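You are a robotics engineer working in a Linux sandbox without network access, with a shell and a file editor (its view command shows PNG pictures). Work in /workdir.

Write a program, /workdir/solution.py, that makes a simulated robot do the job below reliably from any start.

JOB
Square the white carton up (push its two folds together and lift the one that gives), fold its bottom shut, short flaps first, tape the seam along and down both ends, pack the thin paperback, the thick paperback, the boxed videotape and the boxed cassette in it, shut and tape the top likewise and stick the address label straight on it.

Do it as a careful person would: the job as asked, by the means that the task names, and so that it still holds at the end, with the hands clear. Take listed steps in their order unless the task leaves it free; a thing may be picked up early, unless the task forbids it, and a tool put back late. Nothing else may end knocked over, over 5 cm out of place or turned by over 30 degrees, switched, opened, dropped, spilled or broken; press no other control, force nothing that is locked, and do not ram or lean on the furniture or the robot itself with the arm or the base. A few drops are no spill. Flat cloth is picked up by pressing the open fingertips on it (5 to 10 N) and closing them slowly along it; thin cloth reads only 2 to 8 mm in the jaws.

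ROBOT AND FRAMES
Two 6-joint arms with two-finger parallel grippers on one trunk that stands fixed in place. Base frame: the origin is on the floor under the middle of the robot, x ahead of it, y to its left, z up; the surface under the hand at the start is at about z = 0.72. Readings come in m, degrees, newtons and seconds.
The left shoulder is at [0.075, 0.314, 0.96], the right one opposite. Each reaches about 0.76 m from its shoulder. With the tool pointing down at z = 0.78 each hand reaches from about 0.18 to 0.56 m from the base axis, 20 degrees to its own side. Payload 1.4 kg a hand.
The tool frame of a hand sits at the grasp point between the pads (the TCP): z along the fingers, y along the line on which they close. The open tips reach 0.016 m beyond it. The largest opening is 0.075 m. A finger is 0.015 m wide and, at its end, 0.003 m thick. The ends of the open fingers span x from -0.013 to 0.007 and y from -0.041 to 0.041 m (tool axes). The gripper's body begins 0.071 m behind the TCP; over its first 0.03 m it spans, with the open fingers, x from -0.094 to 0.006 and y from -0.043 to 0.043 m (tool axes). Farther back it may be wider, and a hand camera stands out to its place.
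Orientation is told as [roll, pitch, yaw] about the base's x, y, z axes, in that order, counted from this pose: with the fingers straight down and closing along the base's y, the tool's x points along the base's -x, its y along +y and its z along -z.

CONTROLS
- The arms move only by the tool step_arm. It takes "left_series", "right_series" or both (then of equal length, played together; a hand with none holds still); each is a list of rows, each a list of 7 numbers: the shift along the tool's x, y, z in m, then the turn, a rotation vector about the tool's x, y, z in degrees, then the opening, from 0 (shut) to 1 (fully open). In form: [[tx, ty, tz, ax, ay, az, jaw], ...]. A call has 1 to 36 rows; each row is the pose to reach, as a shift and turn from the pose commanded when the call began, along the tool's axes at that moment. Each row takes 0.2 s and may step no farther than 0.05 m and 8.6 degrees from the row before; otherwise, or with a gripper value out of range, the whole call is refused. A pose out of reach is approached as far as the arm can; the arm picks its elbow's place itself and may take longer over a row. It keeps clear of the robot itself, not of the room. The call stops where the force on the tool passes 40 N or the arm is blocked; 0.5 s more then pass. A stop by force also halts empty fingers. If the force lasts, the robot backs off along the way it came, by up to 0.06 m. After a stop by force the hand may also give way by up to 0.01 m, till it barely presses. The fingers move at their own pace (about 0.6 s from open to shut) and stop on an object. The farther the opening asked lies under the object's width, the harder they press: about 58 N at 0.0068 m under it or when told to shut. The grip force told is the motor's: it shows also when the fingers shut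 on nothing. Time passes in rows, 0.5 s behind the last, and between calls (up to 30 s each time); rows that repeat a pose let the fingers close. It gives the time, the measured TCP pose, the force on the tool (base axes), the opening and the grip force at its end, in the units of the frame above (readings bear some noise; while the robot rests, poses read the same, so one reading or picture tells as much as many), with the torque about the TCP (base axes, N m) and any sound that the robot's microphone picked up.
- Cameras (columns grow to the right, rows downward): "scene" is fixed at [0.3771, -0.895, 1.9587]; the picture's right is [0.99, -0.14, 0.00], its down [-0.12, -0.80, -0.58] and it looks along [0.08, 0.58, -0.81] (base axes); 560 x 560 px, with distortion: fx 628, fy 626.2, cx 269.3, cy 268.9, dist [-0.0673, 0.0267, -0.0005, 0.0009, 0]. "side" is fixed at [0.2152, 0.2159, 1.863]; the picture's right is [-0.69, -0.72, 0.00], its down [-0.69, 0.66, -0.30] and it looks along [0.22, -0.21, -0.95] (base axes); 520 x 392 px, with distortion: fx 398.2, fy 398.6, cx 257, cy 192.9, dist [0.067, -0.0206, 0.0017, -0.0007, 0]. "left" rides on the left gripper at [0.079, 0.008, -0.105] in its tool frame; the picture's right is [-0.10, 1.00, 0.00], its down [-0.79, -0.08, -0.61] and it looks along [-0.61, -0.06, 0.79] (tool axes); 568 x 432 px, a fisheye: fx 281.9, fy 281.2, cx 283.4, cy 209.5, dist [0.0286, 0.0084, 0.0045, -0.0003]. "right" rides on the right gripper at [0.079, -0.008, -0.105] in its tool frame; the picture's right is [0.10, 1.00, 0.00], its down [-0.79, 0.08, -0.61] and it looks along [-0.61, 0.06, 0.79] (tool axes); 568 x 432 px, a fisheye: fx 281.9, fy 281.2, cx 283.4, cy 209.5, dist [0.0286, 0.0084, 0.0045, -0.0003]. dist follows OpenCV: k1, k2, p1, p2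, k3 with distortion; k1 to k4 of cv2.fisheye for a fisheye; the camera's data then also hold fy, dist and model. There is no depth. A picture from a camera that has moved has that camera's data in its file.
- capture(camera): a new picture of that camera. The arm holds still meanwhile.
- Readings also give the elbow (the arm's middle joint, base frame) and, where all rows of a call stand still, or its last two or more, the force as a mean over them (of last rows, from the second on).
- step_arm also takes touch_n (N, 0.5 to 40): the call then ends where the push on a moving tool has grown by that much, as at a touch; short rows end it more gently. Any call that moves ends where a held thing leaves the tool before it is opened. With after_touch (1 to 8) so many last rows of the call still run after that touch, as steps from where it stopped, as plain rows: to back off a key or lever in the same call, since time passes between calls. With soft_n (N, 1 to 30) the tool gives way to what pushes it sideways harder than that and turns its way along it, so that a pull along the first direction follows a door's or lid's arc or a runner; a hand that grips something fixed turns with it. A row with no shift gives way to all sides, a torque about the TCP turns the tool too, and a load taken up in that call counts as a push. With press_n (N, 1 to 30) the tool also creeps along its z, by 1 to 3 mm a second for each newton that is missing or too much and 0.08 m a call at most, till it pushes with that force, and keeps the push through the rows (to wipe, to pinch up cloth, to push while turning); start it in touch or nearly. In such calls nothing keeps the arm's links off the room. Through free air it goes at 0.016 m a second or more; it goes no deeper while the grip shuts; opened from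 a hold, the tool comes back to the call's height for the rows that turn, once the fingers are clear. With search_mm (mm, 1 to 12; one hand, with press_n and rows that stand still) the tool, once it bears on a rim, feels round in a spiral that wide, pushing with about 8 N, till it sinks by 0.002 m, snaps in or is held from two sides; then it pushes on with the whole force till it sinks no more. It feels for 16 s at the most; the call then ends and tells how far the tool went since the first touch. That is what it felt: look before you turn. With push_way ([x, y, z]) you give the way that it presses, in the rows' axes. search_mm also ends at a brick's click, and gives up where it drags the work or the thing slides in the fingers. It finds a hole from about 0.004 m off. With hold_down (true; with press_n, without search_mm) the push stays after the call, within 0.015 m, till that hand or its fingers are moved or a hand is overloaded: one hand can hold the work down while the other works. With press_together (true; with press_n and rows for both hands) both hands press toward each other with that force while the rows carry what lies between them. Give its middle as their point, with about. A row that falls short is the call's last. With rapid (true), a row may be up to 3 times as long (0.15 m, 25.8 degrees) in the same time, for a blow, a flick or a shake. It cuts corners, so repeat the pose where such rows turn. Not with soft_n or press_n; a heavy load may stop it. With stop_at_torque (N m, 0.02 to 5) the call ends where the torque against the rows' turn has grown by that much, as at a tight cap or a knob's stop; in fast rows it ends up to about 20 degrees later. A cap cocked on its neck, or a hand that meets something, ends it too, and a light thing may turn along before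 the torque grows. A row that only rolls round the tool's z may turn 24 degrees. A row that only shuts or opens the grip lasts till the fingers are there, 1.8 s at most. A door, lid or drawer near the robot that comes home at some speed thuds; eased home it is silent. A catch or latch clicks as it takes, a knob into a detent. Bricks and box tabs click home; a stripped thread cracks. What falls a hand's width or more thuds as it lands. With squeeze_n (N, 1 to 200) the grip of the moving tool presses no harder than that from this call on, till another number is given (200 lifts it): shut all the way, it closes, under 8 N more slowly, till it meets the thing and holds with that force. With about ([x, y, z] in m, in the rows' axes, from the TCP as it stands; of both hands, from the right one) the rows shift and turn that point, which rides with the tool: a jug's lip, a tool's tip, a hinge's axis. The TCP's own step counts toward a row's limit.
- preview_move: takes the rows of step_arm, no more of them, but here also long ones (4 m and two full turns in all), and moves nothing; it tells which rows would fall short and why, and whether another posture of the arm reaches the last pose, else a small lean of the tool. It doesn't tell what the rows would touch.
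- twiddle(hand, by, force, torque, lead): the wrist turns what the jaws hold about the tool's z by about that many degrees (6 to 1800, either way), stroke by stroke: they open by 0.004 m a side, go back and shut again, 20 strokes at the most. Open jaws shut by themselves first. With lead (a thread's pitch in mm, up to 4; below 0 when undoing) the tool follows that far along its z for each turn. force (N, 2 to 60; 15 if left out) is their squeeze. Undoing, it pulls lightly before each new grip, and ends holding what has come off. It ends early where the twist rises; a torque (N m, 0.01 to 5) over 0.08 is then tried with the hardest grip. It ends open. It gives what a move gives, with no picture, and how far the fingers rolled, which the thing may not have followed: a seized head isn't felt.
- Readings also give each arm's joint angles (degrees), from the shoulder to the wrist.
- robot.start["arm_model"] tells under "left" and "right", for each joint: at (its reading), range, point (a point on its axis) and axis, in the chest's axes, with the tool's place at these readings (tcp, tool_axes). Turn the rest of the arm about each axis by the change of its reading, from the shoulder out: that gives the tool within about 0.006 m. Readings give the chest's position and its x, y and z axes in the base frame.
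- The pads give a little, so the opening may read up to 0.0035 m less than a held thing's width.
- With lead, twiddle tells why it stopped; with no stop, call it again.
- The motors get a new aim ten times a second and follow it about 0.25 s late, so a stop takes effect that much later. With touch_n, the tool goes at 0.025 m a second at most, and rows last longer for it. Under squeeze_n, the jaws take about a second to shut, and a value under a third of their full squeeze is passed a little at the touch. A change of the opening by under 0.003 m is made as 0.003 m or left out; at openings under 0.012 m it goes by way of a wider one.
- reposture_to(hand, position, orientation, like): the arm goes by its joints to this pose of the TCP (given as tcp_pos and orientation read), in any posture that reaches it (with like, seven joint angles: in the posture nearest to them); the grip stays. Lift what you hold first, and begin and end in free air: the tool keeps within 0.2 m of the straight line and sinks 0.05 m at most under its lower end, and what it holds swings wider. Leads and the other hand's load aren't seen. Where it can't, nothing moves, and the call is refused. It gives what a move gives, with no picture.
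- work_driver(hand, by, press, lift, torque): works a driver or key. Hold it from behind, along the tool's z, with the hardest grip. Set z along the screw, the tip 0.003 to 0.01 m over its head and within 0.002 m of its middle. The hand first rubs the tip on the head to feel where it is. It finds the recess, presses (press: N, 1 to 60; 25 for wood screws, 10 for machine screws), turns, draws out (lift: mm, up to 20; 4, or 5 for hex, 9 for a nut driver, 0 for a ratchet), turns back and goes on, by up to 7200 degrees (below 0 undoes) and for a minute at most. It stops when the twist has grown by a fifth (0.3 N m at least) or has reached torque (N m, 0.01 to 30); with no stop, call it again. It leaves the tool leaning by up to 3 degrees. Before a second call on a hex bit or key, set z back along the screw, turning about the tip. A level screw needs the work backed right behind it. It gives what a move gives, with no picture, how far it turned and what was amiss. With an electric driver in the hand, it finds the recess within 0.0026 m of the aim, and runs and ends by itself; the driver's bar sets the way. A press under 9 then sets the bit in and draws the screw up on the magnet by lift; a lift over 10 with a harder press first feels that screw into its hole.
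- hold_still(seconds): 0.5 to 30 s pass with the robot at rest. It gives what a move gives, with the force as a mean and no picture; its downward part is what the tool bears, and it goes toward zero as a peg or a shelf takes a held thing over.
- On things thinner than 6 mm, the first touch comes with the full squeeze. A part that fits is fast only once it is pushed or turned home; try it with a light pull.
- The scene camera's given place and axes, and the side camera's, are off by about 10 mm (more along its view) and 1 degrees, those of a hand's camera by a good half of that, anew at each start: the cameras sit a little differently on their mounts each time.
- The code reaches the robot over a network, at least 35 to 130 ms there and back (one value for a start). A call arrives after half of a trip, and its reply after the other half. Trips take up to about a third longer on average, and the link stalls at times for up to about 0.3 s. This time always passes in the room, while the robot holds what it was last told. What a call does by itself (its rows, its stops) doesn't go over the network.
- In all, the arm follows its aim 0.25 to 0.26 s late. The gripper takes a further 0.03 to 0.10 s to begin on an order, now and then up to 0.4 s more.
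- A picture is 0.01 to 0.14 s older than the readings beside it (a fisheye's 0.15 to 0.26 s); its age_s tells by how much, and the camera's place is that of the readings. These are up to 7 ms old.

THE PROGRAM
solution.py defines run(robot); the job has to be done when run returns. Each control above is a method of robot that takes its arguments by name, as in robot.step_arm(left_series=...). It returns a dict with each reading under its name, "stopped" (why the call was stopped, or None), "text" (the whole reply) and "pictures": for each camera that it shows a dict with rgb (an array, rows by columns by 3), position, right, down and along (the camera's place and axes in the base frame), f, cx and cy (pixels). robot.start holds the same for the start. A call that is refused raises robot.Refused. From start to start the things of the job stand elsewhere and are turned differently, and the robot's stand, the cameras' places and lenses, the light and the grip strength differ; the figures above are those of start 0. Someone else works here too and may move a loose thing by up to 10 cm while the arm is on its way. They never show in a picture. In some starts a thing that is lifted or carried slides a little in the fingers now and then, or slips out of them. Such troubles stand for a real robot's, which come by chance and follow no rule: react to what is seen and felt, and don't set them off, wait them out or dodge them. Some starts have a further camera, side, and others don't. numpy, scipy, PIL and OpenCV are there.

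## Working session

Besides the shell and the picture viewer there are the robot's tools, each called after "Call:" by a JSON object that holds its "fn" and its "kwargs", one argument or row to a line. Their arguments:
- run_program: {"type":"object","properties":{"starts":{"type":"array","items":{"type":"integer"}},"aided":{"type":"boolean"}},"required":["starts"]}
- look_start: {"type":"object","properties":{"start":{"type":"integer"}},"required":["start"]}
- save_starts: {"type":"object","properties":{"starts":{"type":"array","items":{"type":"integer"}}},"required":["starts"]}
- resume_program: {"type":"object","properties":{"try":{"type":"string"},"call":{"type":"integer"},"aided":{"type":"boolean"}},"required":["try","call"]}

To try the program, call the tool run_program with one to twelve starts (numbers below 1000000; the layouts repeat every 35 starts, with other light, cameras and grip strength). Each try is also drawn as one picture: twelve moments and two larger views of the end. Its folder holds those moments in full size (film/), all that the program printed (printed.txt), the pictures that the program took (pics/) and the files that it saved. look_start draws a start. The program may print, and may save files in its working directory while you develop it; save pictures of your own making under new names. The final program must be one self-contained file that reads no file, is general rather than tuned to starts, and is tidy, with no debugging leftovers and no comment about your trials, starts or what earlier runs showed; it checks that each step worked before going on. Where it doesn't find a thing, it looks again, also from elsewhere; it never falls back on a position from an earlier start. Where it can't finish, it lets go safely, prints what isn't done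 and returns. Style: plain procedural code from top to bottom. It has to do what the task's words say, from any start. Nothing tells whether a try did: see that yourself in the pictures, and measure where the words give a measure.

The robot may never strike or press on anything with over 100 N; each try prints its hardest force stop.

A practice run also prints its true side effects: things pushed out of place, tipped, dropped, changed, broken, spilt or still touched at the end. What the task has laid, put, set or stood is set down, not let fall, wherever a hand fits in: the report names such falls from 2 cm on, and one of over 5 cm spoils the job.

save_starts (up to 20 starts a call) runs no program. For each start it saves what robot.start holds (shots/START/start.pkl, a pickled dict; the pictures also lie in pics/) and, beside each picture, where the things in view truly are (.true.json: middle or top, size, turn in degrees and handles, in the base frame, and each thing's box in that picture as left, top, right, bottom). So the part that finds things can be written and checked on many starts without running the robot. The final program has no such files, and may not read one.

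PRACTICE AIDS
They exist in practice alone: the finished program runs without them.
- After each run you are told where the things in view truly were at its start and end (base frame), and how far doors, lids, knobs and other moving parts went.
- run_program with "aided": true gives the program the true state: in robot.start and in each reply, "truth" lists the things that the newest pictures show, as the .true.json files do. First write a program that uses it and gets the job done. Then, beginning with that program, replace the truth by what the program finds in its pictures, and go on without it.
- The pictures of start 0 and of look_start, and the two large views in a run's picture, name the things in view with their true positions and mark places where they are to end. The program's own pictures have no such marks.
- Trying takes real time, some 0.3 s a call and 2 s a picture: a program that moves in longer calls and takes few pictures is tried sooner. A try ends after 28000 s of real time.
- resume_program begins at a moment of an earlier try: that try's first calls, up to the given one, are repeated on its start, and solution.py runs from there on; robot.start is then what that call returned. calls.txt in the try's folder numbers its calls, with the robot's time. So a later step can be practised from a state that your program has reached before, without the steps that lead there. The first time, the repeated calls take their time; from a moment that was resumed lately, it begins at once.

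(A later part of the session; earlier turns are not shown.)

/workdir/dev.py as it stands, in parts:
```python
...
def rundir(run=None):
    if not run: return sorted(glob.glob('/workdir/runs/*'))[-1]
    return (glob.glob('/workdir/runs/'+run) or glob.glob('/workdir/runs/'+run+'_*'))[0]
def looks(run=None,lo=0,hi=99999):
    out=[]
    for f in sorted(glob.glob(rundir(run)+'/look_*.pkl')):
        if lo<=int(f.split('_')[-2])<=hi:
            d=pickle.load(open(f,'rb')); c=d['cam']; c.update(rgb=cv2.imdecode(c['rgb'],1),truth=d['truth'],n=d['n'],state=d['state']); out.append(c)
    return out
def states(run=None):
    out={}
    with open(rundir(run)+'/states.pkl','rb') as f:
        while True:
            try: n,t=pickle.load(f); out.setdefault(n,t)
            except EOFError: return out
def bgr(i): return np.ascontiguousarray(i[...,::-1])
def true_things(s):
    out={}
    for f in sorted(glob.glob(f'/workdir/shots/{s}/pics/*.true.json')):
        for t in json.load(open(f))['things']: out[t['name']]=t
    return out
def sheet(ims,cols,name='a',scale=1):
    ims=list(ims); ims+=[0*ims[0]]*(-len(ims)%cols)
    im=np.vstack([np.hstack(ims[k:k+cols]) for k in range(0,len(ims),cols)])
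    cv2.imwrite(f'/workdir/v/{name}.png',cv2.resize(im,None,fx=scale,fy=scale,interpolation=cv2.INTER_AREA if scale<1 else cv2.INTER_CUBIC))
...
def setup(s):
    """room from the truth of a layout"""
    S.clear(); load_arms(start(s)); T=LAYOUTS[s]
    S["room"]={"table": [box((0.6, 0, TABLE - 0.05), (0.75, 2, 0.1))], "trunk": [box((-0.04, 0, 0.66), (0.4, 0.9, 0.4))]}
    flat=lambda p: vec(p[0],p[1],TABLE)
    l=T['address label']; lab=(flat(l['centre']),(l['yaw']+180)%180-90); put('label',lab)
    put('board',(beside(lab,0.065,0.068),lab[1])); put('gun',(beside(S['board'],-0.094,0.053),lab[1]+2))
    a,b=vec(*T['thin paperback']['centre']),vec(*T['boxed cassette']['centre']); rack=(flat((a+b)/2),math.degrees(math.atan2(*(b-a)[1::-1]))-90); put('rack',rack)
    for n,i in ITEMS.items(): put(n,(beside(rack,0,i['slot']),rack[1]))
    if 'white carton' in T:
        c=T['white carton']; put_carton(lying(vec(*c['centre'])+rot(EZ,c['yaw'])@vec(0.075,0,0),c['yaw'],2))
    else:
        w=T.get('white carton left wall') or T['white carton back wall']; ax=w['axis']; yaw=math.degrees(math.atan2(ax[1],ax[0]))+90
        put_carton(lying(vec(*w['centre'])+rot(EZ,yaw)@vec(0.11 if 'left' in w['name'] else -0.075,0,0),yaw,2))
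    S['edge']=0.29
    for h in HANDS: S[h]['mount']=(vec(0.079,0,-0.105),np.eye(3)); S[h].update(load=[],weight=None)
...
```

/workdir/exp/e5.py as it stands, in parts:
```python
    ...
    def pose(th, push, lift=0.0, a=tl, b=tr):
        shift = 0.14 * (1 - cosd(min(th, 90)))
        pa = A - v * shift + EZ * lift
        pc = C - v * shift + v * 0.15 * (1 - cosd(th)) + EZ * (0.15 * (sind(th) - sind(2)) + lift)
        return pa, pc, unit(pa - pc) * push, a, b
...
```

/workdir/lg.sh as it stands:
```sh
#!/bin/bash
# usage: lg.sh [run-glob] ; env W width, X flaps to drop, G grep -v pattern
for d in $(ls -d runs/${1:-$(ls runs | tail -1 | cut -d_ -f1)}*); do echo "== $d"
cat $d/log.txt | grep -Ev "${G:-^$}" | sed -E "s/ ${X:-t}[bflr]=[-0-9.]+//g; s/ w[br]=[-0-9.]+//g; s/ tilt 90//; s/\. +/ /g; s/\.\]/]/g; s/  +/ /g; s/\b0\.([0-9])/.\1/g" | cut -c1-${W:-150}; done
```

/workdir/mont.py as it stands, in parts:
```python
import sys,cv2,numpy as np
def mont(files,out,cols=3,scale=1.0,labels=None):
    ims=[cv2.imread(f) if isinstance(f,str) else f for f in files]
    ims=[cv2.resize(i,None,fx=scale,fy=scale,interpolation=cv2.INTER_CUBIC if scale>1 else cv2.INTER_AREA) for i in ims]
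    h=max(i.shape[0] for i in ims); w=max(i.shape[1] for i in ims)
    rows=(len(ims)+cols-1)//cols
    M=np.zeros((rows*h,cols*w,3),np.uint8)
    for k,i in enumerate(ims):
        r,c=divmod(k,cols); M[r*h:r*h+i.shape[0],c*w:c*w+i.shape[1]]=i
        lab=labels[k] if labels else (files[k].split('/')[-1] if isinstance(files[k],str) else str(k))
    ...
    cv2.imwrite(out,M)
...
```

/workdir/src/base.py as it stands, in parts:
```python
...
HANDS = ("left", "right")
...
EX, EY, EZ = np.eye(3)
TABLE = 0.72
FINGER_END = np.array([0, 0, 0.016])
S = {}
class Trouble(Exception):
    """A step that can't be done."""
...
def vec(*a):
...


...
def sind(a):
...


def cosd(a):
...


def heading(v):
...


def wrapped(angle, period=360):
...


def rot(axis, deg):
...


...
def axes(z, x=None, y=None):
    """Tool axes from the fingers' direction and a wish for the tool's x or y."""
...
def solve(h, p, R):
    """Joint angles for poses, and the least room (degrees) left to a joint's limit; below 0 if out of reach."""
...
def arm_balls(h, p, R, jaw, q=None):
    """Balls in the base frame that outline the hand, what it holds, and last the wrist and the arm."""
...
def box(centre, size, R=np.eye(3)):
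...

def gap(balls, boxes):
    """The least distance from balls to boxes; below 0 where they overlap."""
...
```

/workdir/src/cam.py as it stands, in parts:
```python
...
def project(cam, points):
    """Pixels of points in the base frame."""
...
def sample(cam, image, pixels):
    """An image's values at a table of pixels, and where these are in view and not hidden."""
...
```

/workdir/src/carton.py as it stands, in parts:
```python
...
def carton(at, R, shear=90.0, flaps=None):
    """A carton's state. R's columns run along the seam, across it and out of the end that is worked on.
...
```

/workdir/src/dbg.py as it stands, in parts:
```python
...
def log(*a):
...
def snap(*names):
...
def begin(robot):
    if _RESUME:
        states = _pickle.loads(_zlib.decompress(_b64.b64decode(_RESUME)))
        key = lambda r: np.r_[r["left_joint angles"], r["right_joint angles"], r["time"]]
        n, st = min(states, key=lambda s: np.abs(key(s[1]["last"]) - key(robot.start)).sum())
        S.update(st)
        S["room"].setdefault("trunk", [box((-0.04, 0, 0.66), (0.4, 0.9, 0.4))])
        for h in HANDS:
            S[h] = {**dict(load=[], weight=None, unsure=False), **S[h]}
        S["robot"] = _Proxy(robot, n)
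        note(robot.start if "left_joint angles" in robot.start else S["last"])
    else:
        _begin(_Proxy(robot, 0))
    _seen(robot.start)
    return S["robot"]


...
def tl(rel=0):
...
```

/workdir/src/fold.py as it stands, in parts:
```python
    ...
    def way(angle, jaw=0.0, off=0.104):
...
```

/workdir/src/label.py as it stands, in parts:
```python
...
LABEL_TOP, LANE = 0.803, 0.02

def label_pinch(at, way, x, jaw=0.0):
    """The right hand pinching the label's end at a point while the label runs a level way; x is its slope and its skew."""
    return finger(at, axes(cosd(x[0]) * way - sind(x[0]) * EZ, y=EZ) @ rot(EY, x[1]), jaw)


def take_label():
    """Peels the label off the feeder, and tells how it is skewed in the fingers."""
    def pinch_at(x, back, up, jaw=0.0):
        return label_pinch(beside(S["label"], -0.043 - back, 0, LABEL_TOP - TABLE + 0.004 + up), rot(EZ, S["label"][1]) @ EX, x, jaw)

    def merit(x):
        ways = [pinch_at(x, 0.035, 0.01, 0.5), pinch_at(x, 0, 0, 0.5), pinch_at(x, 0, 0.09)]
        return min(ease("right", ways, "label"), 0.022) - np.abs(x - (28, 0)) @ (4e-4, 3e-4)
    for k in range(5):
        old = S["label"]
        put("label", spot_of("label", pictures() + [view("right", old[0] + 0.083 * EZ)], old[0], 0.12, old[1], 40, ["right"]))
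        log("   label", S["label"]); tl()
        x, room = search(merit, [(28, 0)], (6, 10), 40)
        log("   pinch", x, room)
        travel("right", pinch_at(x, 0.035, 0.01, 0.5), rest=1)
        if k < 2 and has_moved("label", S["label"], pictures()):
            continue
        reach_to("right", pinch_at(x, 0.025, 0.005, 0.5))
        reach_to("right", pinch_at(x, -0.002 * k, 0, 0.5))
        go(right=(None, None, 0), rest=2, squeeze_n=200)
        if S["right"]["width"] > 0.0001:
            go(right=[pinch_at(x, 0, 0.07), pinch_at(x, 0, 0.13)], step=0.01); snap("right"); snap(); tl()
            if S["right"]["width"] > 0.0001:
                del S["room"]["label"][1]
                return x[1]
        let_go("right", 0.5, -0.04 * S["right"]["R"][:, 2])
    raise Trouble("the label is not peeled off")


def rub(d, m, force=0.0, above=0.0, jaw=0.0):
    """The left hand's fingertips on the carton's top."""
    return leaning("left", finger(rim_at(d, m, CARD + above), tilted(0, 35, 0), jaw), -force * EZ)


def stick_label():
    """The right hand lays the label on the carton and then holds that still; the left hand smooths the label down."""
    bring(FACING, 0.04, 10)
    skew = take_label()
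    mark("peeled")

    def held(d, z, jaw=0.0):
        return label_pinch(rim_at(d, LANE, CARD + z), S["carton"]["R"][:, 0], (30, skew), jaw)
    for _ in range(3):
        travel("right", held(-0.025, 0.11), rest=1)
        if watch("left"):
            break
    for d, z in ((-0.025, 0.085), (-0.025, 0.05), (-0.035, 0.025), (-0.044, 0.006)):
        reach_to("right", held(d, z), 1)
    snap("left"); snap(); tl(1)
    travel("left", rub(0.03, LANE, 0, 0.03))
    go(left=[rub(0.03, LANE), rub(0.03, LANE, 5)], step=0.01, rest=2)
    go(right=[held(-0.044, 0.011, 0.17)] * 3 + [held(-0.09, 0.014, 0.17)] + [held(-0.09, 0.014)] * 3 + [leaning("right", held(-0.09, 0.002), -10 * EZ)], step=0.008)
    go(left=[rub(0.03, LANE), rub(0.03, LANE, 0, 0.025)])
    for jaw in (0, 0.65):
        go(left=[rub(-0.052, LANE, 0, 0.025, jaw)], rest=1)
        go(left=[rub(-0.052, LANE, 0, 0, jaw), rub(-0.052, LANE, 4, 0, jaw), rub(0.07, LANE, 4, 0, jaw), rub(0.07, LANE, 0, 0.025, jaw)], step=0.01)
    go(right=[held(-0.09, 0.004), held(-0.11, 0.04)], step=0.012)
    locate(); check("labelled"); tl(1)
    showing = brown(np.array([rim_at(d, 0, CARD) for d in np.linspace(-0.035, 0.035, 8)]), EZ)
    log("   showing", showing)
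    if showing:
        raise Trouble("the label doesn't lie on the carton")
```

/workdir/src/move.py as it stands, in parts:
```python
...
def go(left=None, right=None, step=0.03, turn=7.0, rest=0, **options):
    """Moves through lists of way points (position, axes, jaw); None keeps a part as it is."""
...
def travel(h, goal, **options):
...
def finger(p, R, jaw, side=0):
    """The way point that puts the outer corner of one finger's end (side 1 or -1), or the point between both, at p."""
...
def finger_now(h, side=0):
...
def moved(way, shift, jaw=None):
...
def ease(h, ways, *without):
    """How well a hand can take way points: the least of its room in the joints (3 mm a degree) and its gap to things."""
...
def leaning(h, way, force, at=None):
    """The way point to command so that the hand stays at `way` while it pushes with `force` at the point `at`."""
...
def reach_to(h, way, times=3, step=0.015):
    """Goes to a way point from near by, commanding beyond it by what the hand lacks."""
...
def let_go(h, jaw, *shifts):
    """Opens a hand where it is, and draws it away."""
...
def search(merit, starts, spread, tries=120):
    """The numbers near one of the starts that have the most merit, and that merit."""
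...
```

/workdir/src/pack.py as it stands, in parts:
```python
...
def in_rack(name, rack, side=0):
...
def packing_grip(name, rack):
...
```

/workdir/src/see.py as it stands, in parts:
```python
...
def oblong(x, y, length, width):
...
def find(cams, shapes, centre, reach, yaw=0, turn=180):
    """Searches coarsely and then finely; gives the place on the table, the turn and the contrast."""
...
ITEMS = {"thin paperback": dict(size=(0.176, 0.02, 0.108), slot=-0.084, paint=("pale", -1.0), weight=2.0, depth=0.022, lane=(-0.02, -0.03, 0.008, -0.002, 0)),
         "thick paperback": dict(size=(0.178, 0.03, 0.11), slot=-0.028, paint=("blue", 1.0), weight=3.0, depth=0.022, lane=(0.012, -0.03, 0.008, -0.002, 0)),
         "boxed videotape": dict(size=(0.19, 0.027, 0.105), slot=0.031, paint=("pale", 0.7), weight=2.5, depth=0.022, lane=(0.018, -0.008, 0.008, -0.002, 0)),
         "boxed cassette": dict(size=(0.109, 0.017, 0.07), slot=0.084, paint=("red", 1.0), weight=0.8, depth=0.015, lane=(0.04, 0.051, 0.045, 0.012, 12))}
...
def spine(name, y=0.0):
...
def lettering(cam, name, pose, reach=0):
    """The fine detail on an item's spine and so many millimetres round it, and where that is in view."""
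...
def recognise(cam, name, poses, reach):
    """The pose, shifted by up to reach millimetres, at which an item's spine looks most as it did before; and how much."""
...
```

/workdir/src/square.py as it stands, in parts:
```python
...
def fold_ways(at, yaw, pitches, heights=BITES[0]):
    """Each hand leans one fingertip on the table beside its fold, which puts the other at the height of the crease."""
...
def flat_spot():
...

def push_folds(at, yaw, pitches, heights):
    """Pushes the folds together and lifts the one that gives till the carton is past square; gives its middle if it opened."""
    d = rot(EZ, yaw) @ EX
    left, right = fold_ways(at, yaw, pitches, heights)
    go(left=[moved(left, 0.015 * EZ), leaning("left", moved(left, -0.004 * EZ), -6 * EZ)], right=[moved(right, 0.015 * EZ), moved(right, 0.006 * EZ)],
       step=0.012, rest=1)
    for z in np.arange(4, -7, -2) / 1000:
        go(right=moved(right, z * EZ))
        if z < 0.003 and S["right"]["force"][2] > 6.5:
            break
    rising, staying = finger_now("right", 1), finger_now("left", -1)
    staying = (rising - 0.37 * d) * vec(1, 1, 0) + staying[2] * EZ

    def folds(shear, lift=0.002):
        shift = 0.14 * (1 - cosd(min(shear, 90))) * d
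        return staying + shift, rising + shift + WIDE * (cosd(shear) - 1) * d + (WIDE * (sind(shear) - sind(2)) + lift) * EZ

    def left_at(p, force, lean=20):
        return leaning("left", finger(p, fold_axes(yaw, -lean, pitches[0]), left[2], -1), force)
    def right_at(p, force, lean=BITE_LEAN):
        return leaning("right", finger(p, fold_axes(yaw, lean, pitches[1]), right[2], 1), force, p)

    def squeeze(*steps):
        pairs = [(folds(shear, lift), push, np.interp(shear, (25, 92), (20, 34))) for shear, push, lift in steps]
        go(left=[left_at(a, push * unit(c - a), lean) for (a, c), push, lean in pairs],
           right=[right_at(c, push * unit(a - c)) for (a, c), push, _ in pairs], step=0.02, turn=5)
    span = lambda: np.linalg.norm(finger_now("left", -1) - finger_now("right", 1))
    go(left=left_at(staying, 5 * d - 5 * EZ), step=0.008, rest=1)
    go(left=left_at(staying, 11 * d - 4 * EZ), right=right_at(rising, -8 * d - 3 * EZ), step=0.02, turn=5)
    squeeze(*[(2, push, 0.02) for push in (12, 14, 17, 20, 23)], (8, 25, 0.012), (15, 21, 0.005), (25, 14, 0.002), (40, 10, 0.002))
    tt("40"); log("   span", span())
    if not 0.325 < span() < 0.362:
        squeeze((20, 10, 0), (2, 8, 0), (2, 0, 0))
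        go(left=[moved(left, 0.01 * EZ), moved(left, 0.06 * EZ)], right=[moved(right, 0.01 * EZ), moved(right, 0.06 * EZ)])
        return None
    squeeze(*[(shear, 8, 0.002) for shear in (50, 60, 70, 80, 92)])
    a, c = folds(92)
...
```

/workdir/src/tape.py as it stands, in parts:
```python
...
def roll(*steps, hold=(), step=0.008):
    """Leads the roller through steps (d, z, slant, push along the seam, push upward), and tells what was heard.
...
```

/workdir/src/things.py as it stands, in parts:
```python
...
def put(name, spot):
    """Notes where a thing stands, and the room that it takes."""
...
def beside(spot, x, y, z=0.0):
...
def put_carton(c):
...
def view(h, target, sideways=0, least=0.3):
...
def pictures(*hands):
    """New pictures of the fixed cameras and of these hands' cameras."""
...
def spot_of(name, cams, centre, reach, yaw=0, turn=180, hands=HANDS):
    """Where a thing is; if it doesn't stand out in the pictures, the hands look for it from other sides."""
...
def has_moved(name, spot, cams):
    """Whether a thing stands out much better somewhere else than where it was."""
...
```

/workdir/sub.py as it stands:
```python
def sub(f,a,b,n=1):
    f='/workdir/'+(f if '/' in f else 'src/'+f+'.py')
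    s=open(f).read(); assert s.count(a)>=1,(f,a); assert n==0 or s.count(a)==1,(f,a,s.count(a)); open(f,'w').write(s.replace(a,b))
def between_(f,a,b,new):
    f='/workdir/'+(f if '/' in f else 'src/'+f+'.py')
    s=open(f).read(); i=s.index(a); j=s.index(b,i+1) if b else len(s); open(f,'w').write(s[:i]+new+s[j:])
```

View /workdir/v/a.png

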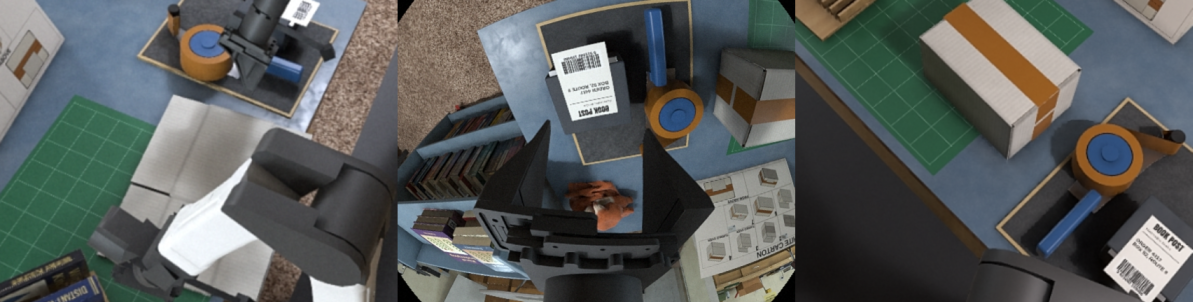

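```bash
cd /workdir; cat > /tmp/a.py <<'E'
exec(open('/workdir/dev.py').read())
st=states('095_start2'); print(re.findall(r'[^\n]*out of reach[^\n]*',st[703]['last']['text'])[0][:500])
S.update(st[703]); m=S['right']; b=arm_balls('right',m['p'],m['R'],0.5,m['q']); T=S['room']['trunk']
g=[gap(x[None],T) for x in b]; i=np.argmin(g); print(i,len(b),b[i],g[i], m['R'].round(2))
st=states('095_start8'); S.update(st[104])
at,yaw=flat_spot(); d=rot(EZ,yaw)@EX
for x in (0.355,0.4,0.45):
 for pitch in (0,8,16,24):
  w=fold_ways(vec(x,at[1],TABLE),yaw,(pitch,pitch))[0]
  f=lambda F: (lambda l:(l[0]+l[1]@FINGER_END-w[0]-w[1]@FINGER_END)*1000)(leaning('left',w,F))
  print(x,pitch,np.round(solve('left',*w[:2])[0]),'zz %.2f'%f(EZ)[2],'zd %.2f'%f(d)[2], 'dd %.2f'%(f(d)@d))
for r in sorted(glob.glob('runs/09[15]*')):
  t=open(r+'/log.txt').read(); n=int(re.findall(r'mark placed call (\d+)',t)[0]); st=states(r.split('/')[1])
  o=[]
  for k in range(n,n+16):
    if k in st:
      S.update(st[k]); z=finger_now('left',-1)
      if z[2]<0.73 and (not o or o[-1]!=f"{S['left']['force'][2]:.0f}@{z[2]*1000-720:.0f}"): o.append(f"{S['left']['force'][2]:.0f}@{z[2]*1000-720:.0f}"); x=z[0]; q=S['left']['q']
  print(r[5:],'x%.2f'%x,np.round(q[1]+q[2]+q[3]-180),' '.join(o))
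E
python3 /tmp/a.py
```

```text
right hand out of reach, approached as far as the arm can: row 19 (row 19: the arm would meet the robot's body; short by 0.005 m and 2.0 degrees)
88 129 [ 0.184  -0.4268  0.8556  0.016 ] 0.00802693128847469 [[-0.12  0.68  0.72]
 [ 0.99  0.07  0.1 ]
 [ 0.02  0.73 -0.68]]
0.355 0 [  0.  35. 126.  17.  70.   7.] zz 0.79 zd 1.05 dd 3.02
0.355 8 [  1.  30. 136.   4.  71.  11.] zz 0.72 zd 1.08 dd 3.01
0.355 16 [  1.  26. 145. -10.  73.  14.] zz 0.79 zd 1.10 dd 3.02
0.355 24 [  3.  24. 153. -25.  76.  17.] zz 1.01 zd 1.09 dd 3.05
0.4 0 [  0.  41. 114.  23.  70.   7.] zz 0.92 zd 1.05 dd 3.15
0.4 8 [  1.  35. 124.  10.  71.  10.] zz 0.84 zd 1.09 dd 3.14
0.4 16 [  1.  31. 134.  -4.  73.  13.] zz 0.92 zd 1.10 dd 3.15
0.4 24 [  2.  29. 143. -18.  76.  17.] zz 1.14 zd 1.10 dd 3.18
0.45 0 [ 0. 48. 98. 31. 70.  7.] zz 1.08 zd 1.06 dd 3.32
0.45 8 [  1.  42. 110.  17.  71.  10.] zz 1.01 zd 1.10 dd 3.31
0.45 16 [  1.  38. 120.   3.  73.  13.] zz 1.09 zd 1.11 dd 3.32
0.45 24 [  2.  34. 130. -11.  75.  16.] zz 1.32 zd 1.10 dd 3.35
091_start0 x0.44 -3.0 11@2 10@3 10@2 6@2 5@1 -2@3 1@6
091_start2 x0.42 4.0 5@-2 4@-2 5@-2 12@-2 7@-3 3@-3 -4@5
091_start3 x0.41 -16.0 12@4 14@3 13@3 8@3 4@3 1@6 2@9
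091_start4 x0.46 2.0 10@2 11@1 6@2 -3@3
091_start5 x0.42 -0.0 10@3 10@2 11@2 6@2 -1@2 2@6
091_start6 x0.47 -1.0 13@4 14@4 13@4 14@4 13@4 5@3 5@2 2@4
095_start0 x0.43 -4.0 9@1 10@1 8@1 7@-0 -1@2 0@4
095_start2 x0.43 4.0 10@2 9@2 12@1 4@2 1@1
095_start3 x0.44 -12.0 12@4 11@4 6@3 4@3 1@7 3@10
095_start6 x0.46 1.0 14@3 13@3 12@3 13@3 12@3 4@3 5@2
095_start7 x0.53 -15.0 12@1 11@1 10@1 11@0 11@1 8@0 -3@-0
095_start8 x0.32 -17.0 33@3 32@3 32@2 19@3 16@3 9@4 8@3
```

```bash
cd /workdir; cat > /tmp/a.py <<'E'
exec(open('/workdir/dev.py').read())
T=[box((-0.04,0,0.66),(0.4,0.9,0.4))]
seen=set()
for r in sorted(glob.glob('runs/0[89]*')):
  try: st=states(r.split('/')[1])
  except Exception: continue
  least=(1,)
  for n in st:
    t=st[n]['last'].get('text','')
    m_=re.search(r"(left|right) hand out of reach[^\n]*robot's body",t)
    if m_:
        S.update(st[n]); h=m_[1]; m=S[h]; m.update(load=[]); b=arm_balls(h,m['p'],m['R'],m['width']/0.075,m['q'])[:-7]
        g=[gap(x[None],T) for x in b]; i=np.argmin(g); key=(r,i)
        if key not in seen: seen.add(key); print(r[5:],n,h,i,len(b),b[i],round(g[i],4))
E
python3 /tmp/a.py; cat > /tmp/b.py <<'E'
exec(open('/workdir/dev.py').read())
for s in (2,5,8,13,15,29):
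    setup(s); S['room']['trunk']=[box((-0.035,0,0.665),(0.41,0.92,0.41))]; put_carton(carton((0.41,-0.02,0.785),rot(EZ,86),90,[[90]*4]*2))
    def pinch_at(x, back, up, jaw=0.0):
        return label_pinch(beside(S["label"], -0.043 - back, 0, LABEL_TOP - TABLE + 0.004 + up), rot(EZ, S["label"][1]) @ EX, x, jaw)
    print(s,S['label'])
    for sl in (28,40,52):
        print('  ',sl,' '.join('%4.0f'%(1000*ease('right',[pinch_at((sl,k), 0.03, 0.01, 0.4), pinch_at((sl,k), 0, 0, 0.4), pinch_at((sl,k), 0, 0.09)],'label')) for k in range(-60,61,15)))
E
python3 /tmp/b.py
```

```text
082_start9 583 right 109 122 [ 0.1763 -0.4436  0.8504  0.022 ] -0.0057
083_start9 597 left 109 122 [0.1836 0.0401 0.812  0.022 ] 0.0016
085_start3 537 left 109 122 [0.2159 0.0156 0.8413 0.022 ] 0.0339
087_start5 53 right 109 122 [ 0.1772 -0.1577  0.8682  0.022 ] -0.0029
090_start6 245 right 44 122 [ 0.184  -0.2697  0.856   0.    ] 0.024
090_start6 262 right 35 122 [ 0.169  -0.3144  0.8635  0.    ] 0.0097
090_start6 266 right 0 122 [ 0.1799 -0.3112  0.9064  0.    ] 0.0505
091_start2 725 left 109 122 [0.1346 0.1557 0.8734 0.022 ] -0.0086
095_start2 703 right 88 122 [ 0.184  -0.4268  0.8556  0.016 ] 0.008
095_start2 706 right 99 122 [ 0.1777 -0.4554  0.8892  0.032 ] 0.0026
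2 (array([ 0.345, -0.398,  0.72 ]), 0.0)
   28  -13 -135 -126  -24  -26  -17  -11  -12   -7
   40   -9  -17  -17   -8   -7   -3    6   17   -3
   52   -5   -5   -5    2    4    7   14   26   -1
5 (array([ 0.346, -0.41 ,  0.72 ]), 0.0)
   28  -20 -139 -138  -10  -26  -14  -11  -12  -10
   40   -6  -54  -15   -5   -6   -2    8   17   -6
   52    3   -6   -4    3    5    8   15   32   -4
8 (array([ 0.395, -0.394,  0.72 ]), -2.0)
   28   -8  -27  -56  -22   -8   -3    3    2   -3
   40   -8   -3   -7   -3   23   26   36   35    4
   52   -5   23   13   25   48   48   48   48    6
13 (array([ 0.424, -0.37 ,  0.72 ]), 2.0)
   28    1  -11  -27  -10    8   11   24   28   -3
   40   -2    6   -2    4   34   47   48   48    4
   52   -0   39   29   40   48   48   48   48    4
15 (array([ 0.397, -0.404,  0.72 ]), -2.0)
   28    5  -32  -49  -14   -6    4    4    3   -6
   40    4   -3   -6   -1   25   30   37   36   -1
   52    7   21   15   30   48   48   48   48   -1
29 (array([ 0.391, -0.41 ,  0.72 ]), 0.0)
   28   -3  -50  -52   -6   -9    1    1    1   -1
   40    8   -6   -7   -0   23   33   34   33   -6
   52   19   11   11   32   48   48   48   48   -5
```

```bash
cd /workdir; cat > /tmp/e.py <<'E'
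exec(open('/workdir/sub.py').read())
between_('square','''    go(left=[moved(left, 0.015 * EZ), leaning("left"''','''    rising, staying = finger_now''','''    feel_table(left=left, right=right)
''')
sub('square','''    go(left=left_at(staying, 5 * d - 5 * EZ), step=0.008, rest=1)
''','''    go(left=[left_at(p + 0.0015 * EZ, 0 * d) for p in (finger_now("left", -1), staying)] + [left_at(staying, 5 * d - 5 * EZ)], step=0.008, rest=1)
''')
sub('square','''def push_folds(''','''def feel_table(**ways):
    """Lowers the hands to way points in short steps, each till it bears on the table."""
    go(**{h: [moved(way, 0.015 * EZ), moved(way, 0.006 * EZ)] for h, way in ways.items()}, step=0.012, rest=1)
    for z in np.arange(4, -9, -2) / 1000:
        go(**{h: moved(way, z * EZ) for h, way in ways.items()})
        ways = {h: way for h, way in ways.items() if z > 0.003 or S[h]["force"][2] < 6.5}
        if not ways:
            return


def push_folds(''')
sub('move','box((-0.04, 0, 0.66), (0.4, 0.9, 0.4))','box((-0.035, 0, 0.665), (0.41, 0.92, 0.41))')
sub('dbg','S["room"].setdefault("trunk", [box((-0.04, 0, 0.66), (0.4, 0.9, 0.4))])','S["room"]["trunk"] = [box((-0.035, 0, 0.665), (0.41, 0.92, 0.41))]')
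between_('label','def label_pinch','def rub(','''def label_pinch(at, way, slope, jaw=0.0):
    """The right hand pinching the label's end at a point while the label runs a level way."""
    return finger(at, axes(cosd(slope) * way - sind(slope) * EZ, y=EZ), jaw)


def take_label():
    """Pinches the label's free end, with the hand as level as there is room for, and peels it off the feeder."""
    def pinch_at(slope, back, up, jaw=0.0):
        height = LABEL_TOP - TABLE + np.interp(slope, (28, 60), (0.004, 0.001)) + up
        return label_pinch(beside(S["label"], -0.043 - back, 0, height), rot(EZ, S["label"][1]) @ EX, slope, jaw)

    def room(slope):
        return min(ease("right", [pinch_at(slope, 0.03, 0.01, 0.5), pinch_at(slope, 0, 0, 0.5), pinch_at(slope, 0, 0.09)], "label"), 0.007)
    for k in range(5):
        old = S["label"]
        put("label", spot_of("label", pictures() + [view("right", old[0] + 0.083 * EZ)], old[0], 0.12, old[1], 40, ["right"]))
        log("   label", S["label"]); tl()
        slope = max(range(28, 63, 2), key=room)
        log("   pinch", slope, room(slope))
        travel("right", pinch_at(slope, 0.03, 0.01, 0.5), rest=1)
        if k < 2 and has_moved("label", S["label"], pictures()):
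            continue
        reach_to("right", pinch_at(slope, 0.025, 0.003, 0.5))
        reach_to("right", pinch_at(slope, -0.002 * k, 0, 0.5))
        go(right=(None, None, 0), rest=2, squeeze_n=200)
        if S["right"]["width"] > 0.0001:
            go(right=[pinch_at(slope, 0, 0.07), pinch_at(slope, 0, 0.13)], step=0.01); snap("right"); snap(); tl()
            if S["right"]["width"] > 0.0001:
                del S["room"]["label"][1]
                return
        let_go("right", 0.5, -0.04 * S["right"]["R"][:, 2])
    raise Trouble("the label is not peeled off")


''')
sub('label','    skew = take_label()','    take_label()')
sub('label','(30, skew), jaw)','30, jaw)')
E
python3 /tmp/e.py; sed -i 's/box((-0.04, 0, 0.66), (0.4, 0.9, 0.4))/box((-0.035, 0, 0.665), (0.41, 0.92, 0.41))/' dev.py;  W=175 ./lg.sh 095_start7 | sed -n '/mark turned/,$p' | grep -v "^ L \|bring\|find " | sed -E 's/ sh [0-9]+ fl/ fl/; s/the force on the tool passed.*at ([0-9]+ N).*/\1/' | head -80; grep "mark gun back" runs/095_start2/log.txt
```

```text
#### mark turned call 359 t 577.2
 hover boxed videotape [-9 -3 0] 2.0 .317
 gripped boxed videotape .0267 [ 6 1 -4] [-0 -1 -0]
 drag [ 0 -9 -1] [-1 -0 1] [-1.1 -2.9 -0 ] .6396 .0267
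 drag [ 0 -7 -2] [-1 -0 2] [-.5 -1.7 -0 ] 1.7063 .0267
 drag [ 0 -6 -1] [-0 -0 2] [-.1 -.5 0 ] 2.7844 .0267
 drag [-1 -5 -1] [-0 -0 1] [ .1 .5 -0 ] 3.5371 .0267
 drag [-1 -4 -1] [-0 0 1] [ .3 1.3 -0 ] 4.0211 .0267
 drag [-0 -5 -1] [-0 0 -0] [ .5 2.2 -0 ] 3.7003 .0267
 I moved n=385: [608 440 782] y-103.0 t90 [594 385 783] y-103.0 t90 [578 327 780] y-103.0 t90 [566 276 763] y-103.0 t90
(array([.5868, .3576, .72 ]), 165.5) (array([.5898, .3616, .72 ]), 166.0)
 hover thin paperback [-32 -5 0] 2.25 .2574
 hover thin paperback [-2 -5 0] 3.25 .1617
 gripped thin paperback .0198 [ 8 2 -12] [-0 -1 -0]
 in hand .0305 .231 [ -4 -3 -26] [-0 20 -0]
 [over] t=639.7 n=416 at [448 -31 784] az 131.1 fl [3 1 4 1] seen .79 | err [-4 -1 -2] -.6 | l90 r90
 in hand .1176 .2776 [ -6 -2 -25] [-0 22 -0]
 I over n=417: thin [ -3 -12 277] y-4 t89
 held [ -0 -18 278] 6
#### mark over call 417 t 639.7
 !! call 421 step_arm stopped in row 5 (left hand): 50 N
 !! call 422 step_arm stopped in row 11 (left hand): 43 N
 I off n=426: thin [ -5 -27 57] y11 t90
 inside [ -8 -31 -68] 2 .5922
#### mark thin paperback call 427 t 660.9
 carry [ .45 -.053 136.438 32.177 45.9 -.031 27.548 31.973 -2.793] .0139
 [squeezed] t=681.7 n=438 at [466 -37 782] az 134.6 fl [-13 4 3 3] seen .77 | err [-0 1 -4] -1.1 | b90 f90 l90 l90 r90
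 l tip [111 1 -81] err [ 20 -6 -27] rerr [-3 -7 0] F [11 1 -0] w .0
 r tip [-119 -2 -74] err [-31 -6 -8] rerr [-2 8 -0] F [-10 -3 -1] w .0
 [carried] t=699.0 n=446 at [454 -53 784] az 138.8 fl [-10 3 4 3] seen .70 | err [-2 -3 -2] .1 | b90 l90
 hover thick paperback [11 -6 0] .5 .2539
 hover thick paperback [-12 -11 0] .5 .2215
 gripped thick paperback .0299 [ 2 -3 -0] [ 0 0 -0]
 in hand .0883 .5977 [-4 5 -4] [0 0 0]
 [over] t=726.0 n=470 at [454 -53 784] az 138.9 fl [-10 6 5 4] seen .86 | err [-1 -2 -2] .2 | l90 l90 r90
 in hand .1026 .5084 [-4 5 -4] [0 0 0]
 I over n=471: thick [-30 19 292] y1 t91
 held [ 0 14 278] 16
#### mark over call 471 t 726.0
 I off n=480: thin [-28 -52 59] y-84 t79 thick [-40 -10 58] y-16 t90
 inside [ 15 -11 -67] -2 .2662
#### mark thick paperback call 481 t 744.4
 hover boxed videotape [-0 -7 0] -2.25 .2202
 gripped boxed videotape .0269 [ 1 -2 -0] [ 1 1 -0]
 drag [ 2 -1 0] [-0 -0 -1] [ 1.3 4.9 -0 ] -.8784 .0267
 drag [7 4 0] [ 0 -2 -2] [ 1.3 4.1 -0 ] -2.067 .0267
 drag [8 4 1] [ 0 -2 -1] [ 1.2 3.2 -0 ] -2.7534 .0267
 drag [11 2 1] [-0 -2 0] [ 1.2 2.8 -0 ] -2.7331 .0267
 I moved n=502: [510 -33 782] y-125.0 t79 [491 -72 782] y-57.0 t90 [608 355 780] y71.0 t90 [582 308 763] y71.0 t90
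(array([.6 , .382, .72 ]), 156.5) (array([.602, .389, .72 ]), 156.0)
 carry [ .437 -.037 128.393 35.674 39.869 0 37.124 40 -2.015] -.0023
 [squeezed] t=789.4 n=513 at [482 -79 783] az 145.3 fl [-15 4 1 1] seen .74 | err [-2 -1 -3] -.4 | b90 f90 l90 l90 r90
 l tip [114 1 -80] err [ 20 -5 -27] rerr [-3 -7 -2] F [13 -3 -0] w .0
 r tip [-116 -2 -71] err [-24 -1 -4] rerr [-0 6 -1] F [-11 -2 1] w .0
 [carried] t=804.9 n=521 at [437 -36 784] az 129.2 fl [-13 4 5 1] seen .73 | err [-1 -2 -2] .6 | b90 l90
 hover boxed videotape [ 0 -9 0] 1.0 .1423
 gripped boxed videotape .0 [-26 -1 16] [-3 11 -2]
 hover boxed videotape [ 1 -9 0] 5.0 .131
 gripped boxed videotape .0271 [2 0 6] [0 1 0]
 in hand .1407 .2802 [-3 -4 4] [ 0 -4 -0]
 [over] t=841.8 n=554 at [439 -36 784] az 128.6 fl [-13 9 11 2] seen .83 | err [-1 -3 -2] -.1 | b90 l90
 in hand .1133 .3537 [-15 -6 -31] [-0 20 -0]
 I over n=555: boxed [-36 23 285] y21 t93
 held [ 3 20 278] 10
#### mark over call 555 t 841.8
 !! call 559 step_arm stopped in row 5 (left hand): the arm was blocked; the commanded pose is now the measured one
 !! call 560 step_arm stopped in row 27 (left hand): the arm was blocked; the commanded pose is now the measured one
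 !! call 561 step_arm stopped in row 25 (left hand): the arm was blocked; the commanded pose is now the measured one
 I off n=564: thin [ 3 -41 57] y-87 t90 thick [ -4 -10 58] y49 t90 boxed [-70 -2 172] y0 t90
 inside [-25 15 -70] -8 .3637
#### mark boxed videotape call 565 t 869.0
 hover boxed cassette [10 -4 0] 4.5 .3308
 gripped boxed cassette .0161 [-1 -2 1] [-1 -0 0]
 in hand .7161 .7388 [-2 3 -0] [0 0 0]
 [over] t=893.2 n=586 at [439 -35 784] az 128.8 fl [-13 1 7 1] seen .60 | err [ 1 -3 -2] .1 | b0 f-1 l-16 l90 r-78
 in hand .6345 .6861 [-5 4 -2] [0 0 0]
 I over n=587: boxed [-37 45 262] y-41 t78
 held [-20 41 260] 13
#### mark over call 587 t 893.2
 !! call 591 step_arm stopped in row 3 (left hand): 44 N
#### mark gun back call 679 t 965.2
```

```bash
cd /workdir; W=175 ./lg.sh 095_start7 | sed -n '/mark turned/,/mark thick paper/p' | grep  "^ L \|find " | head -24;  cat > /tmp/a.py <<'E'
exec(open('/workdir/dev.py').read())
ims=[]
L=[c for c in looks('095_start7',385,480) if c['name']=='left']
print([c['n'] for c in L])
for c in L:
    st=c['state']; S.update(st); im=bgr(c['rgb']).copy()
    fr=S['frame']
    for n in S['racked']:
        at,R=in_rack(n,S['rack']); sz=ITEMS[n]['size']
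        P=at+np.c_[oblong(0,0,*sz[:2]),np.full(4,sz[2]/2)]@R.T
        P=np.vstack([np.linspace(a,b,8) for a,b in zip(P,np.roll(P,-1,0))])
        cv2.polylines(im,[np.int32(project(c,P))],True,(0,255,0),1)
    cv2.putText(im,str(c['n']),(5,25),0,0.9,(0,0,255),2)
    ims.append(im)
sheet([im for im,c in zip(ims,L)][:12],4,scale=0.62)
E
rm -f v/a.png; python3 /tmp/a.py
```

```text
 find rack [.602 .389] 156.0 .37
 find rack [.587 .358] 165.5 .48
 find rack [.588 .358] 165.8 .49
 L 418 want [ -9 -20 281] err [ 7 2 -0] [ .3 -1 -0 ] F [-3 -1 1] w .0198
 L 419 want [-16 -20 179] err [-1 2 3] [ .6 .1 -.1] F [ 3 0 -0] w .0198
 L 420 want [-18 -20 114] err [-42 -5 40] [-1.2 11.4 -.5] F [ 8 1 18] w .0198
 L 421 want [-18 -20 62] err [-14 -4 66] [-.7 3.5 0 ] F [ 3 0 10] w .0196
 L 422 want [-18 -30 60] err [-1 3 59] [-.8 -.4 .6] F [ 7 2 12] w .0198
 L 423 want [-18 -30 52] err [-26 0 19] [ .3 3.8 -.1] F [-4 2 25] w .0198
 find rack [.564 .356] 166.0 .36
 L 472 want [ -5 12 289] err [ 9 0 -19] [ .6 1.1 -.5] F [-8 0 0] w .0299
 L 473 want [-10 12 183] err [-28 -1 22] [-.2 8.1 -.1] F [0 0 3] w .0297
 L 474 want [-11 12 115] err [11 1 -8] [ .3 -2.1 -.1] F [ 6 0 -2] w .0297
 L 475 want [-11 12 63] err [3 2 6] [ .2 -3.2 0 ] F [ 7 -0 3] w .0299
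 L 476 want [-11 -30 61] err [-7 22 3] [ 4.7 -.7 1.7] F [-1 5 5] w .0297
 L 477 want [-11 -30 53] err [-14 16 10] [ 3.2 1.9 -.5] F [-5 3 13] w .0297
[390, 395, 397, 403, 412, 417, 426, 432, 445, 450, 452, 458, 466, 471, 480]
```

View /workdir/v/a.png

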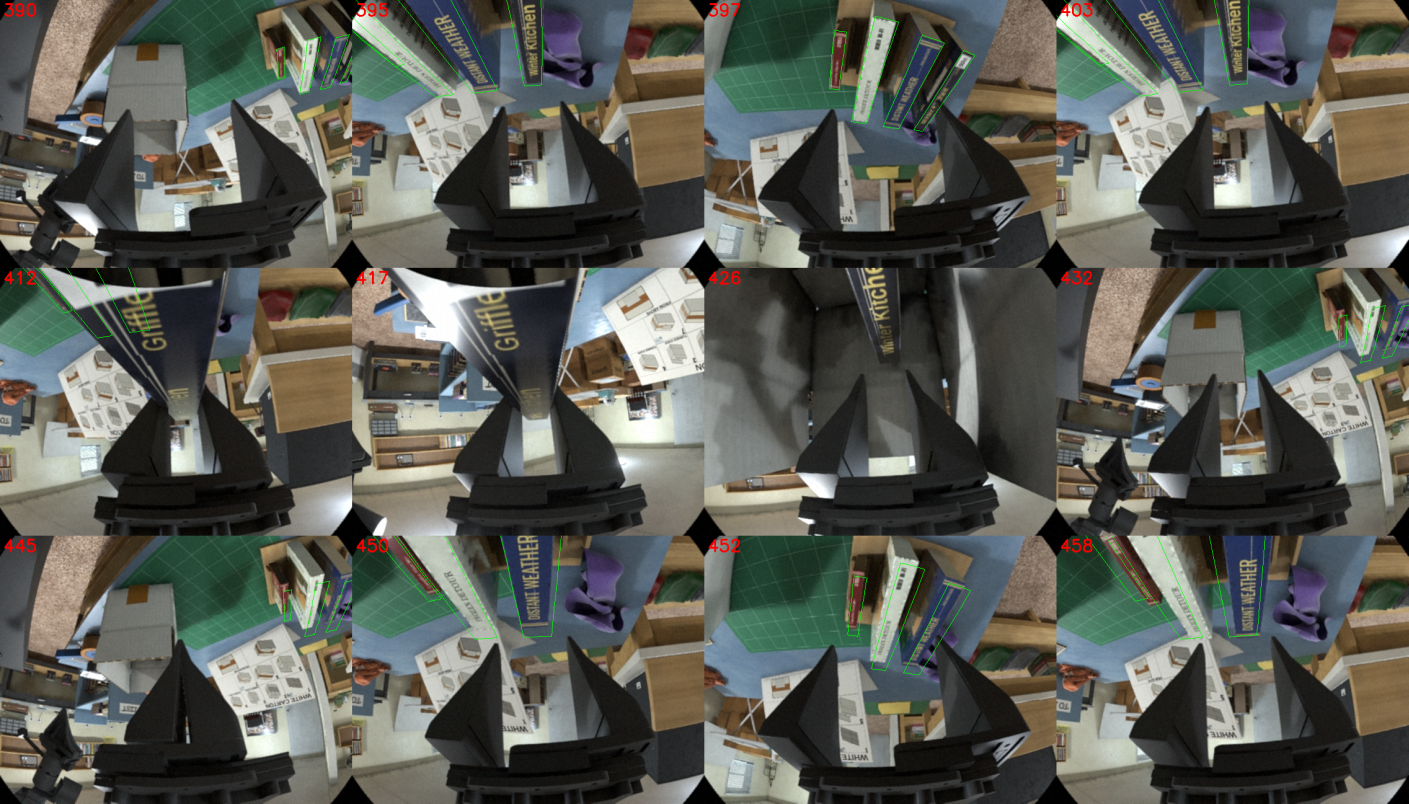

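```bash
cd /workdir; cat > /tmp/a.py <<'E'
exec(open('/workdir/dev.py').read())
st=states('095_start7')
for n in range(403,412):
    if n in st:
        S.update(st[n]); h='left'; pose=in_rack('thin paperback',S['rack'],packing_grip('thin paperback',S['rack'])[0])
        print(n,np.round(1000*(finger_now(h)-pose[0])@pose[1]),np.round(1000*(S[h]['p']-S[h]['aim'][0])),np.round(S[h]['force']),np.round(S[h]['q']),np.round(solve(h,*S[h]['aim'])[1]),(S['last'].get('stopped') or '')[:40])
for r in ['091_start4','091_start5']+[f'095_start{k}' for k in (0,2,3,6,7)]:
    t=open(rundir(r)+'/log.txt').read()
    lo=int(re.search(r'mark turned call (\d+)',t)[1]); hi=int((re.findall(r'mark boxed cassette call (\d+)',t) or [590])[0])
    L=[c for c in looks(r,lo,hi) if c['name']=='left']; known=None; o=''
    def true_pose(c,n):
        T=c['truth'][n]; R,t=c['state']['frame']; return np.r_[R@T['centre'][:2]+t,T['centre'][2]]
    last=None
    for c in L:
        s=c['state']; S.update(s); tip=finger_now('left'); jaw=S['left']['width']
        if not s['racked'] or S['left']['load']: continue
        n=s['racked'][0]; pose=in_rack(n,s['rack'])
        if np.linalg.norm(tip-pose[0])<0.26 and jaw>0.07 and known is None or (jaw>0.07 and known is None and np.linalg.norm(c['at']-pose[0])<0.42 and abs(S['left']['aim'][0][2]-1.0)>1e-3):
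            SH=[spine(k, ITEMS[k]["slot"]) for k in s["racked"]]
            cams=[x for x in looks(r,c['n'],c['n']+2)]
            rack=find(cams,SH,s['rack'][0],0.12,s['rack'][1],45)[:2]
            known={k:lettering(c,k,in_rack(k,rack))[0] for k in ITEMS}
            o+=' first '+str(np.round(1000*(pose[1].T@(in_rack(n,rack)[0]-true_pose(c,n))))[:2])
        elif jaw<0.06 and np.linalg.norm((tip-pose[0])[:2])<0.07 and known:
            S['spines']=known; c['hidden'][:]=0
            p,l=recognise(c,n,[(pose[0],pose[1]@rot(EZ,a)) for a in (-3,-1.5,0,1.5,3)],28)
            o+=f" | {n[:5]} {l:.2f} {np.round(1000*(p[0]-true_pose(c,n))@pose[1])[:2]} was {np.round(1000*(pose[0]-true_pose(c,n))@pose[1])[:2]}"
    print(r[2:],re.sub(r'\.(?=[ \]])','',o).replace('  ',' '))
E
python3 /tmp/a.py
```

```text
403 [-33.   3. 103.] [-4. -2.  2.] [-4. -2.  0.] [-16.  54.  50.  41.  72. -24.] 15.0 
404 [-53.   0.  40.] [-4.  1.  4.] [-1.  1.  2.] [-15.  63.  49.  33.  71. -24.] 15.0 
405 [-55.   1.  28.] [-6.  1. -0.] [-10.  -3.   1.] [-15.  64.  48.  33.  71. -24.] 13.0 
406 [-63.  -2.  35.] [-0.  1.  3.] [-11.  -3.   1.] [-15.  65.  46.  33.  71. -24.] 11.0 
407 [-52.   4.  21.] [-7. -1. -7.] [10.  3. -1.] [-15.  64.  50.  32.  71. -24.] 16.0 
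408 [-67.  -6.  45.] [4. 2. 7.] [-11.  -4.   1.] [-15.  65.  44.  34.  71. -24.] 9.0 
409 [-49.   4.  20.] [-5.  0. -5.] [10.  2. -1.] [-15.  63.  52.  31.  71. -24.] 19.0 
410 [-49.   2.  19.] [-4.  2. -6.] [11.  3.  0.] [-15.  63.  53.  29.  72. -24.] 19.0 
411 [ -5.   1. 164.] [-0.  0. -5.] [-1. -1. -5.] [-18.  48.  48.  50.  71. -25.] 12.0 
1_start4  first [ 1 -0] | thin 0.78 [4 1] was [ 1 -0] | thick 0.82 [5 2] was [ 2 -0] | boxed 0.82 [4 3] was [2 1] | boxed 0.53 [6 1] was [ 1 -2] | boxed 0.55 [6 0] was [ 3 -0] | boxed 0.33 [12 -2] was [ 4 -1]
1_start5  first [-8 1] | thin 0.63 [-8 -4] was [-8 1] | thin 0.63 [-7 -5] was [ 1 -0] | thick 0.80 [-9 -1] was [ 1 -0] | boxed 0.87 [-6 -2] was [3 2] | boxed 0.89 [-8 -1] was [3 2]
5_start0  first [ 4 -1] | thin 0.78 [7 1] was [ 4 -1] | thick 0.61 [ 6 -0] was [ 4 -0] | boxed 0.55 [3 0] was [ 2 -2] | boxed 0.83 [ 4 -0] was [ 2 -1]
5_start2  first [0 2] | thin 0.59 [-1 0] was [0 2] | thick 0.85 [-2 1] was [1 2] | boxed 0.90 [-4 1] was [1 1] | boxed 0.77 [1 1] was [3 1]
5_start3  first [ 2 -2] | thin 0.90 [ 2 -2] was [ 2 -2] | thick 0.94 [2 0] was [ 2 -2] | boxed 0.68 [ 1 -2] was [ 1 -0] | boxed 0.70 [ 1 -2] was [ 1 -2] | boxed 0.70 [1 0] was [ 1 -2]
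5_start6  first [ 1 -1] | thin 0.48 [-0 -0] was [ 1 -1] | thick 0.83 [ 0 -2] was [ 0 -1] | boxed 0.71 [-1 -2] was [ 0 -1] | boxed 0.74 [-2 -1] was [ 1 -1]
5_start7  first [-2 0] | thin 0.48 [ 23 -21] was [-0 1] | thin 0.50 [ 23 -20] was [-1 1] | thick 0.52 [18 2] was [-1 -1] | thick 0.45 [16 1] was [22 7] | boxed 0.43 [6 4] was [3 5] | boxed 0.42 [19 1] was [18 9] | boxed 0.31 [41 1] was [21 7] | boxed 0.54 [4 6] was [13 6]
```

```bash
cd /workdir; cat > /tmp/a.py <<'E'
exec(open('/workdir/dev.py').read())
print(true_things(2)['order rack'])
D=[]
for r in ['091_start4','091_start5']+[f'095_start{k}' for k in (0,2,3,6,7)]:
    t=open(rundir(r)+'/log.txt').read()
    lo=int(re.search(r'mark turned call (\d+)',t)[1]); hi=int((re.findall(r'mark boxed cassette call (\d+)',t) or [590])[0])
    A=looks(r,lo,hi)
    for c in A:
        if c['name']!='left': continue
        s=c['state']; S.update(s); tip=finger_now('left'); jaw=S['left']['width']
        if not s['racked'] or S['left']['load']: continue
        n=s['racked'][0]; T=c['truth'][n]; R,t=s['frame']; tp=np.r_[R@T['centre'][:2]+t,TABLE]
        k2=s['racked'][-1]
        yaw=s['rack'][1]+wrapped(c['truth']['order rack']['yaw']+heading(R[:,0])-s['rack'][1],90)
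        rack=(tp-rot(EZ,yaw)@vec(0,ITEMS[n]['slot'],0),yaw)
        aside_=abs(S['left']['aim'][0][2]-1.0)<1e-3
        if jaw>0.07 and not aside_: D.append(('view',r,[x for x in A if c['n']<=x['n']<=c['n']+2 and (x is c or x['name'] not in HANDS)],s,rack))
        elif jaw<0.06 and not aside_ and np.linalg.norm((tip-rack[0])[:2])<0.16: D.append(('hover',r,[x for x in A if c['n']-2<=x['n']<=c['n']],s,rack))
pickle.dump(D,open('/tmp/D.pkl','wb'))
ims=[]
for kind,r,cams,s,rack in D:
    if kind=='view' and len(s['racked'])<4:
        st=np.arange(-150,151)/1000; P=rack[0]+(st[:,None,None]*EX+st[:,None]*EY+0.008*EZ)@rot(EZ,rack[1]).T
        ims.append(bgr(sample(cams[0],cams[0]['rgb'],project(cams[0],P))[0]))
sheet(ims[:8],4)
E
rm -f v/a.png; python3 /tmp/a.py
```

```text
{'name': 'order rack', 'centre': [0.357, 0.39, 0.735], 'size': [0.205, 0.2, 0.03], 'yaw': -88.0, 'tilt': 0, 'foot_top_z': [0.72, 0.75], 'box': [179, 237, 258, 332]}
```

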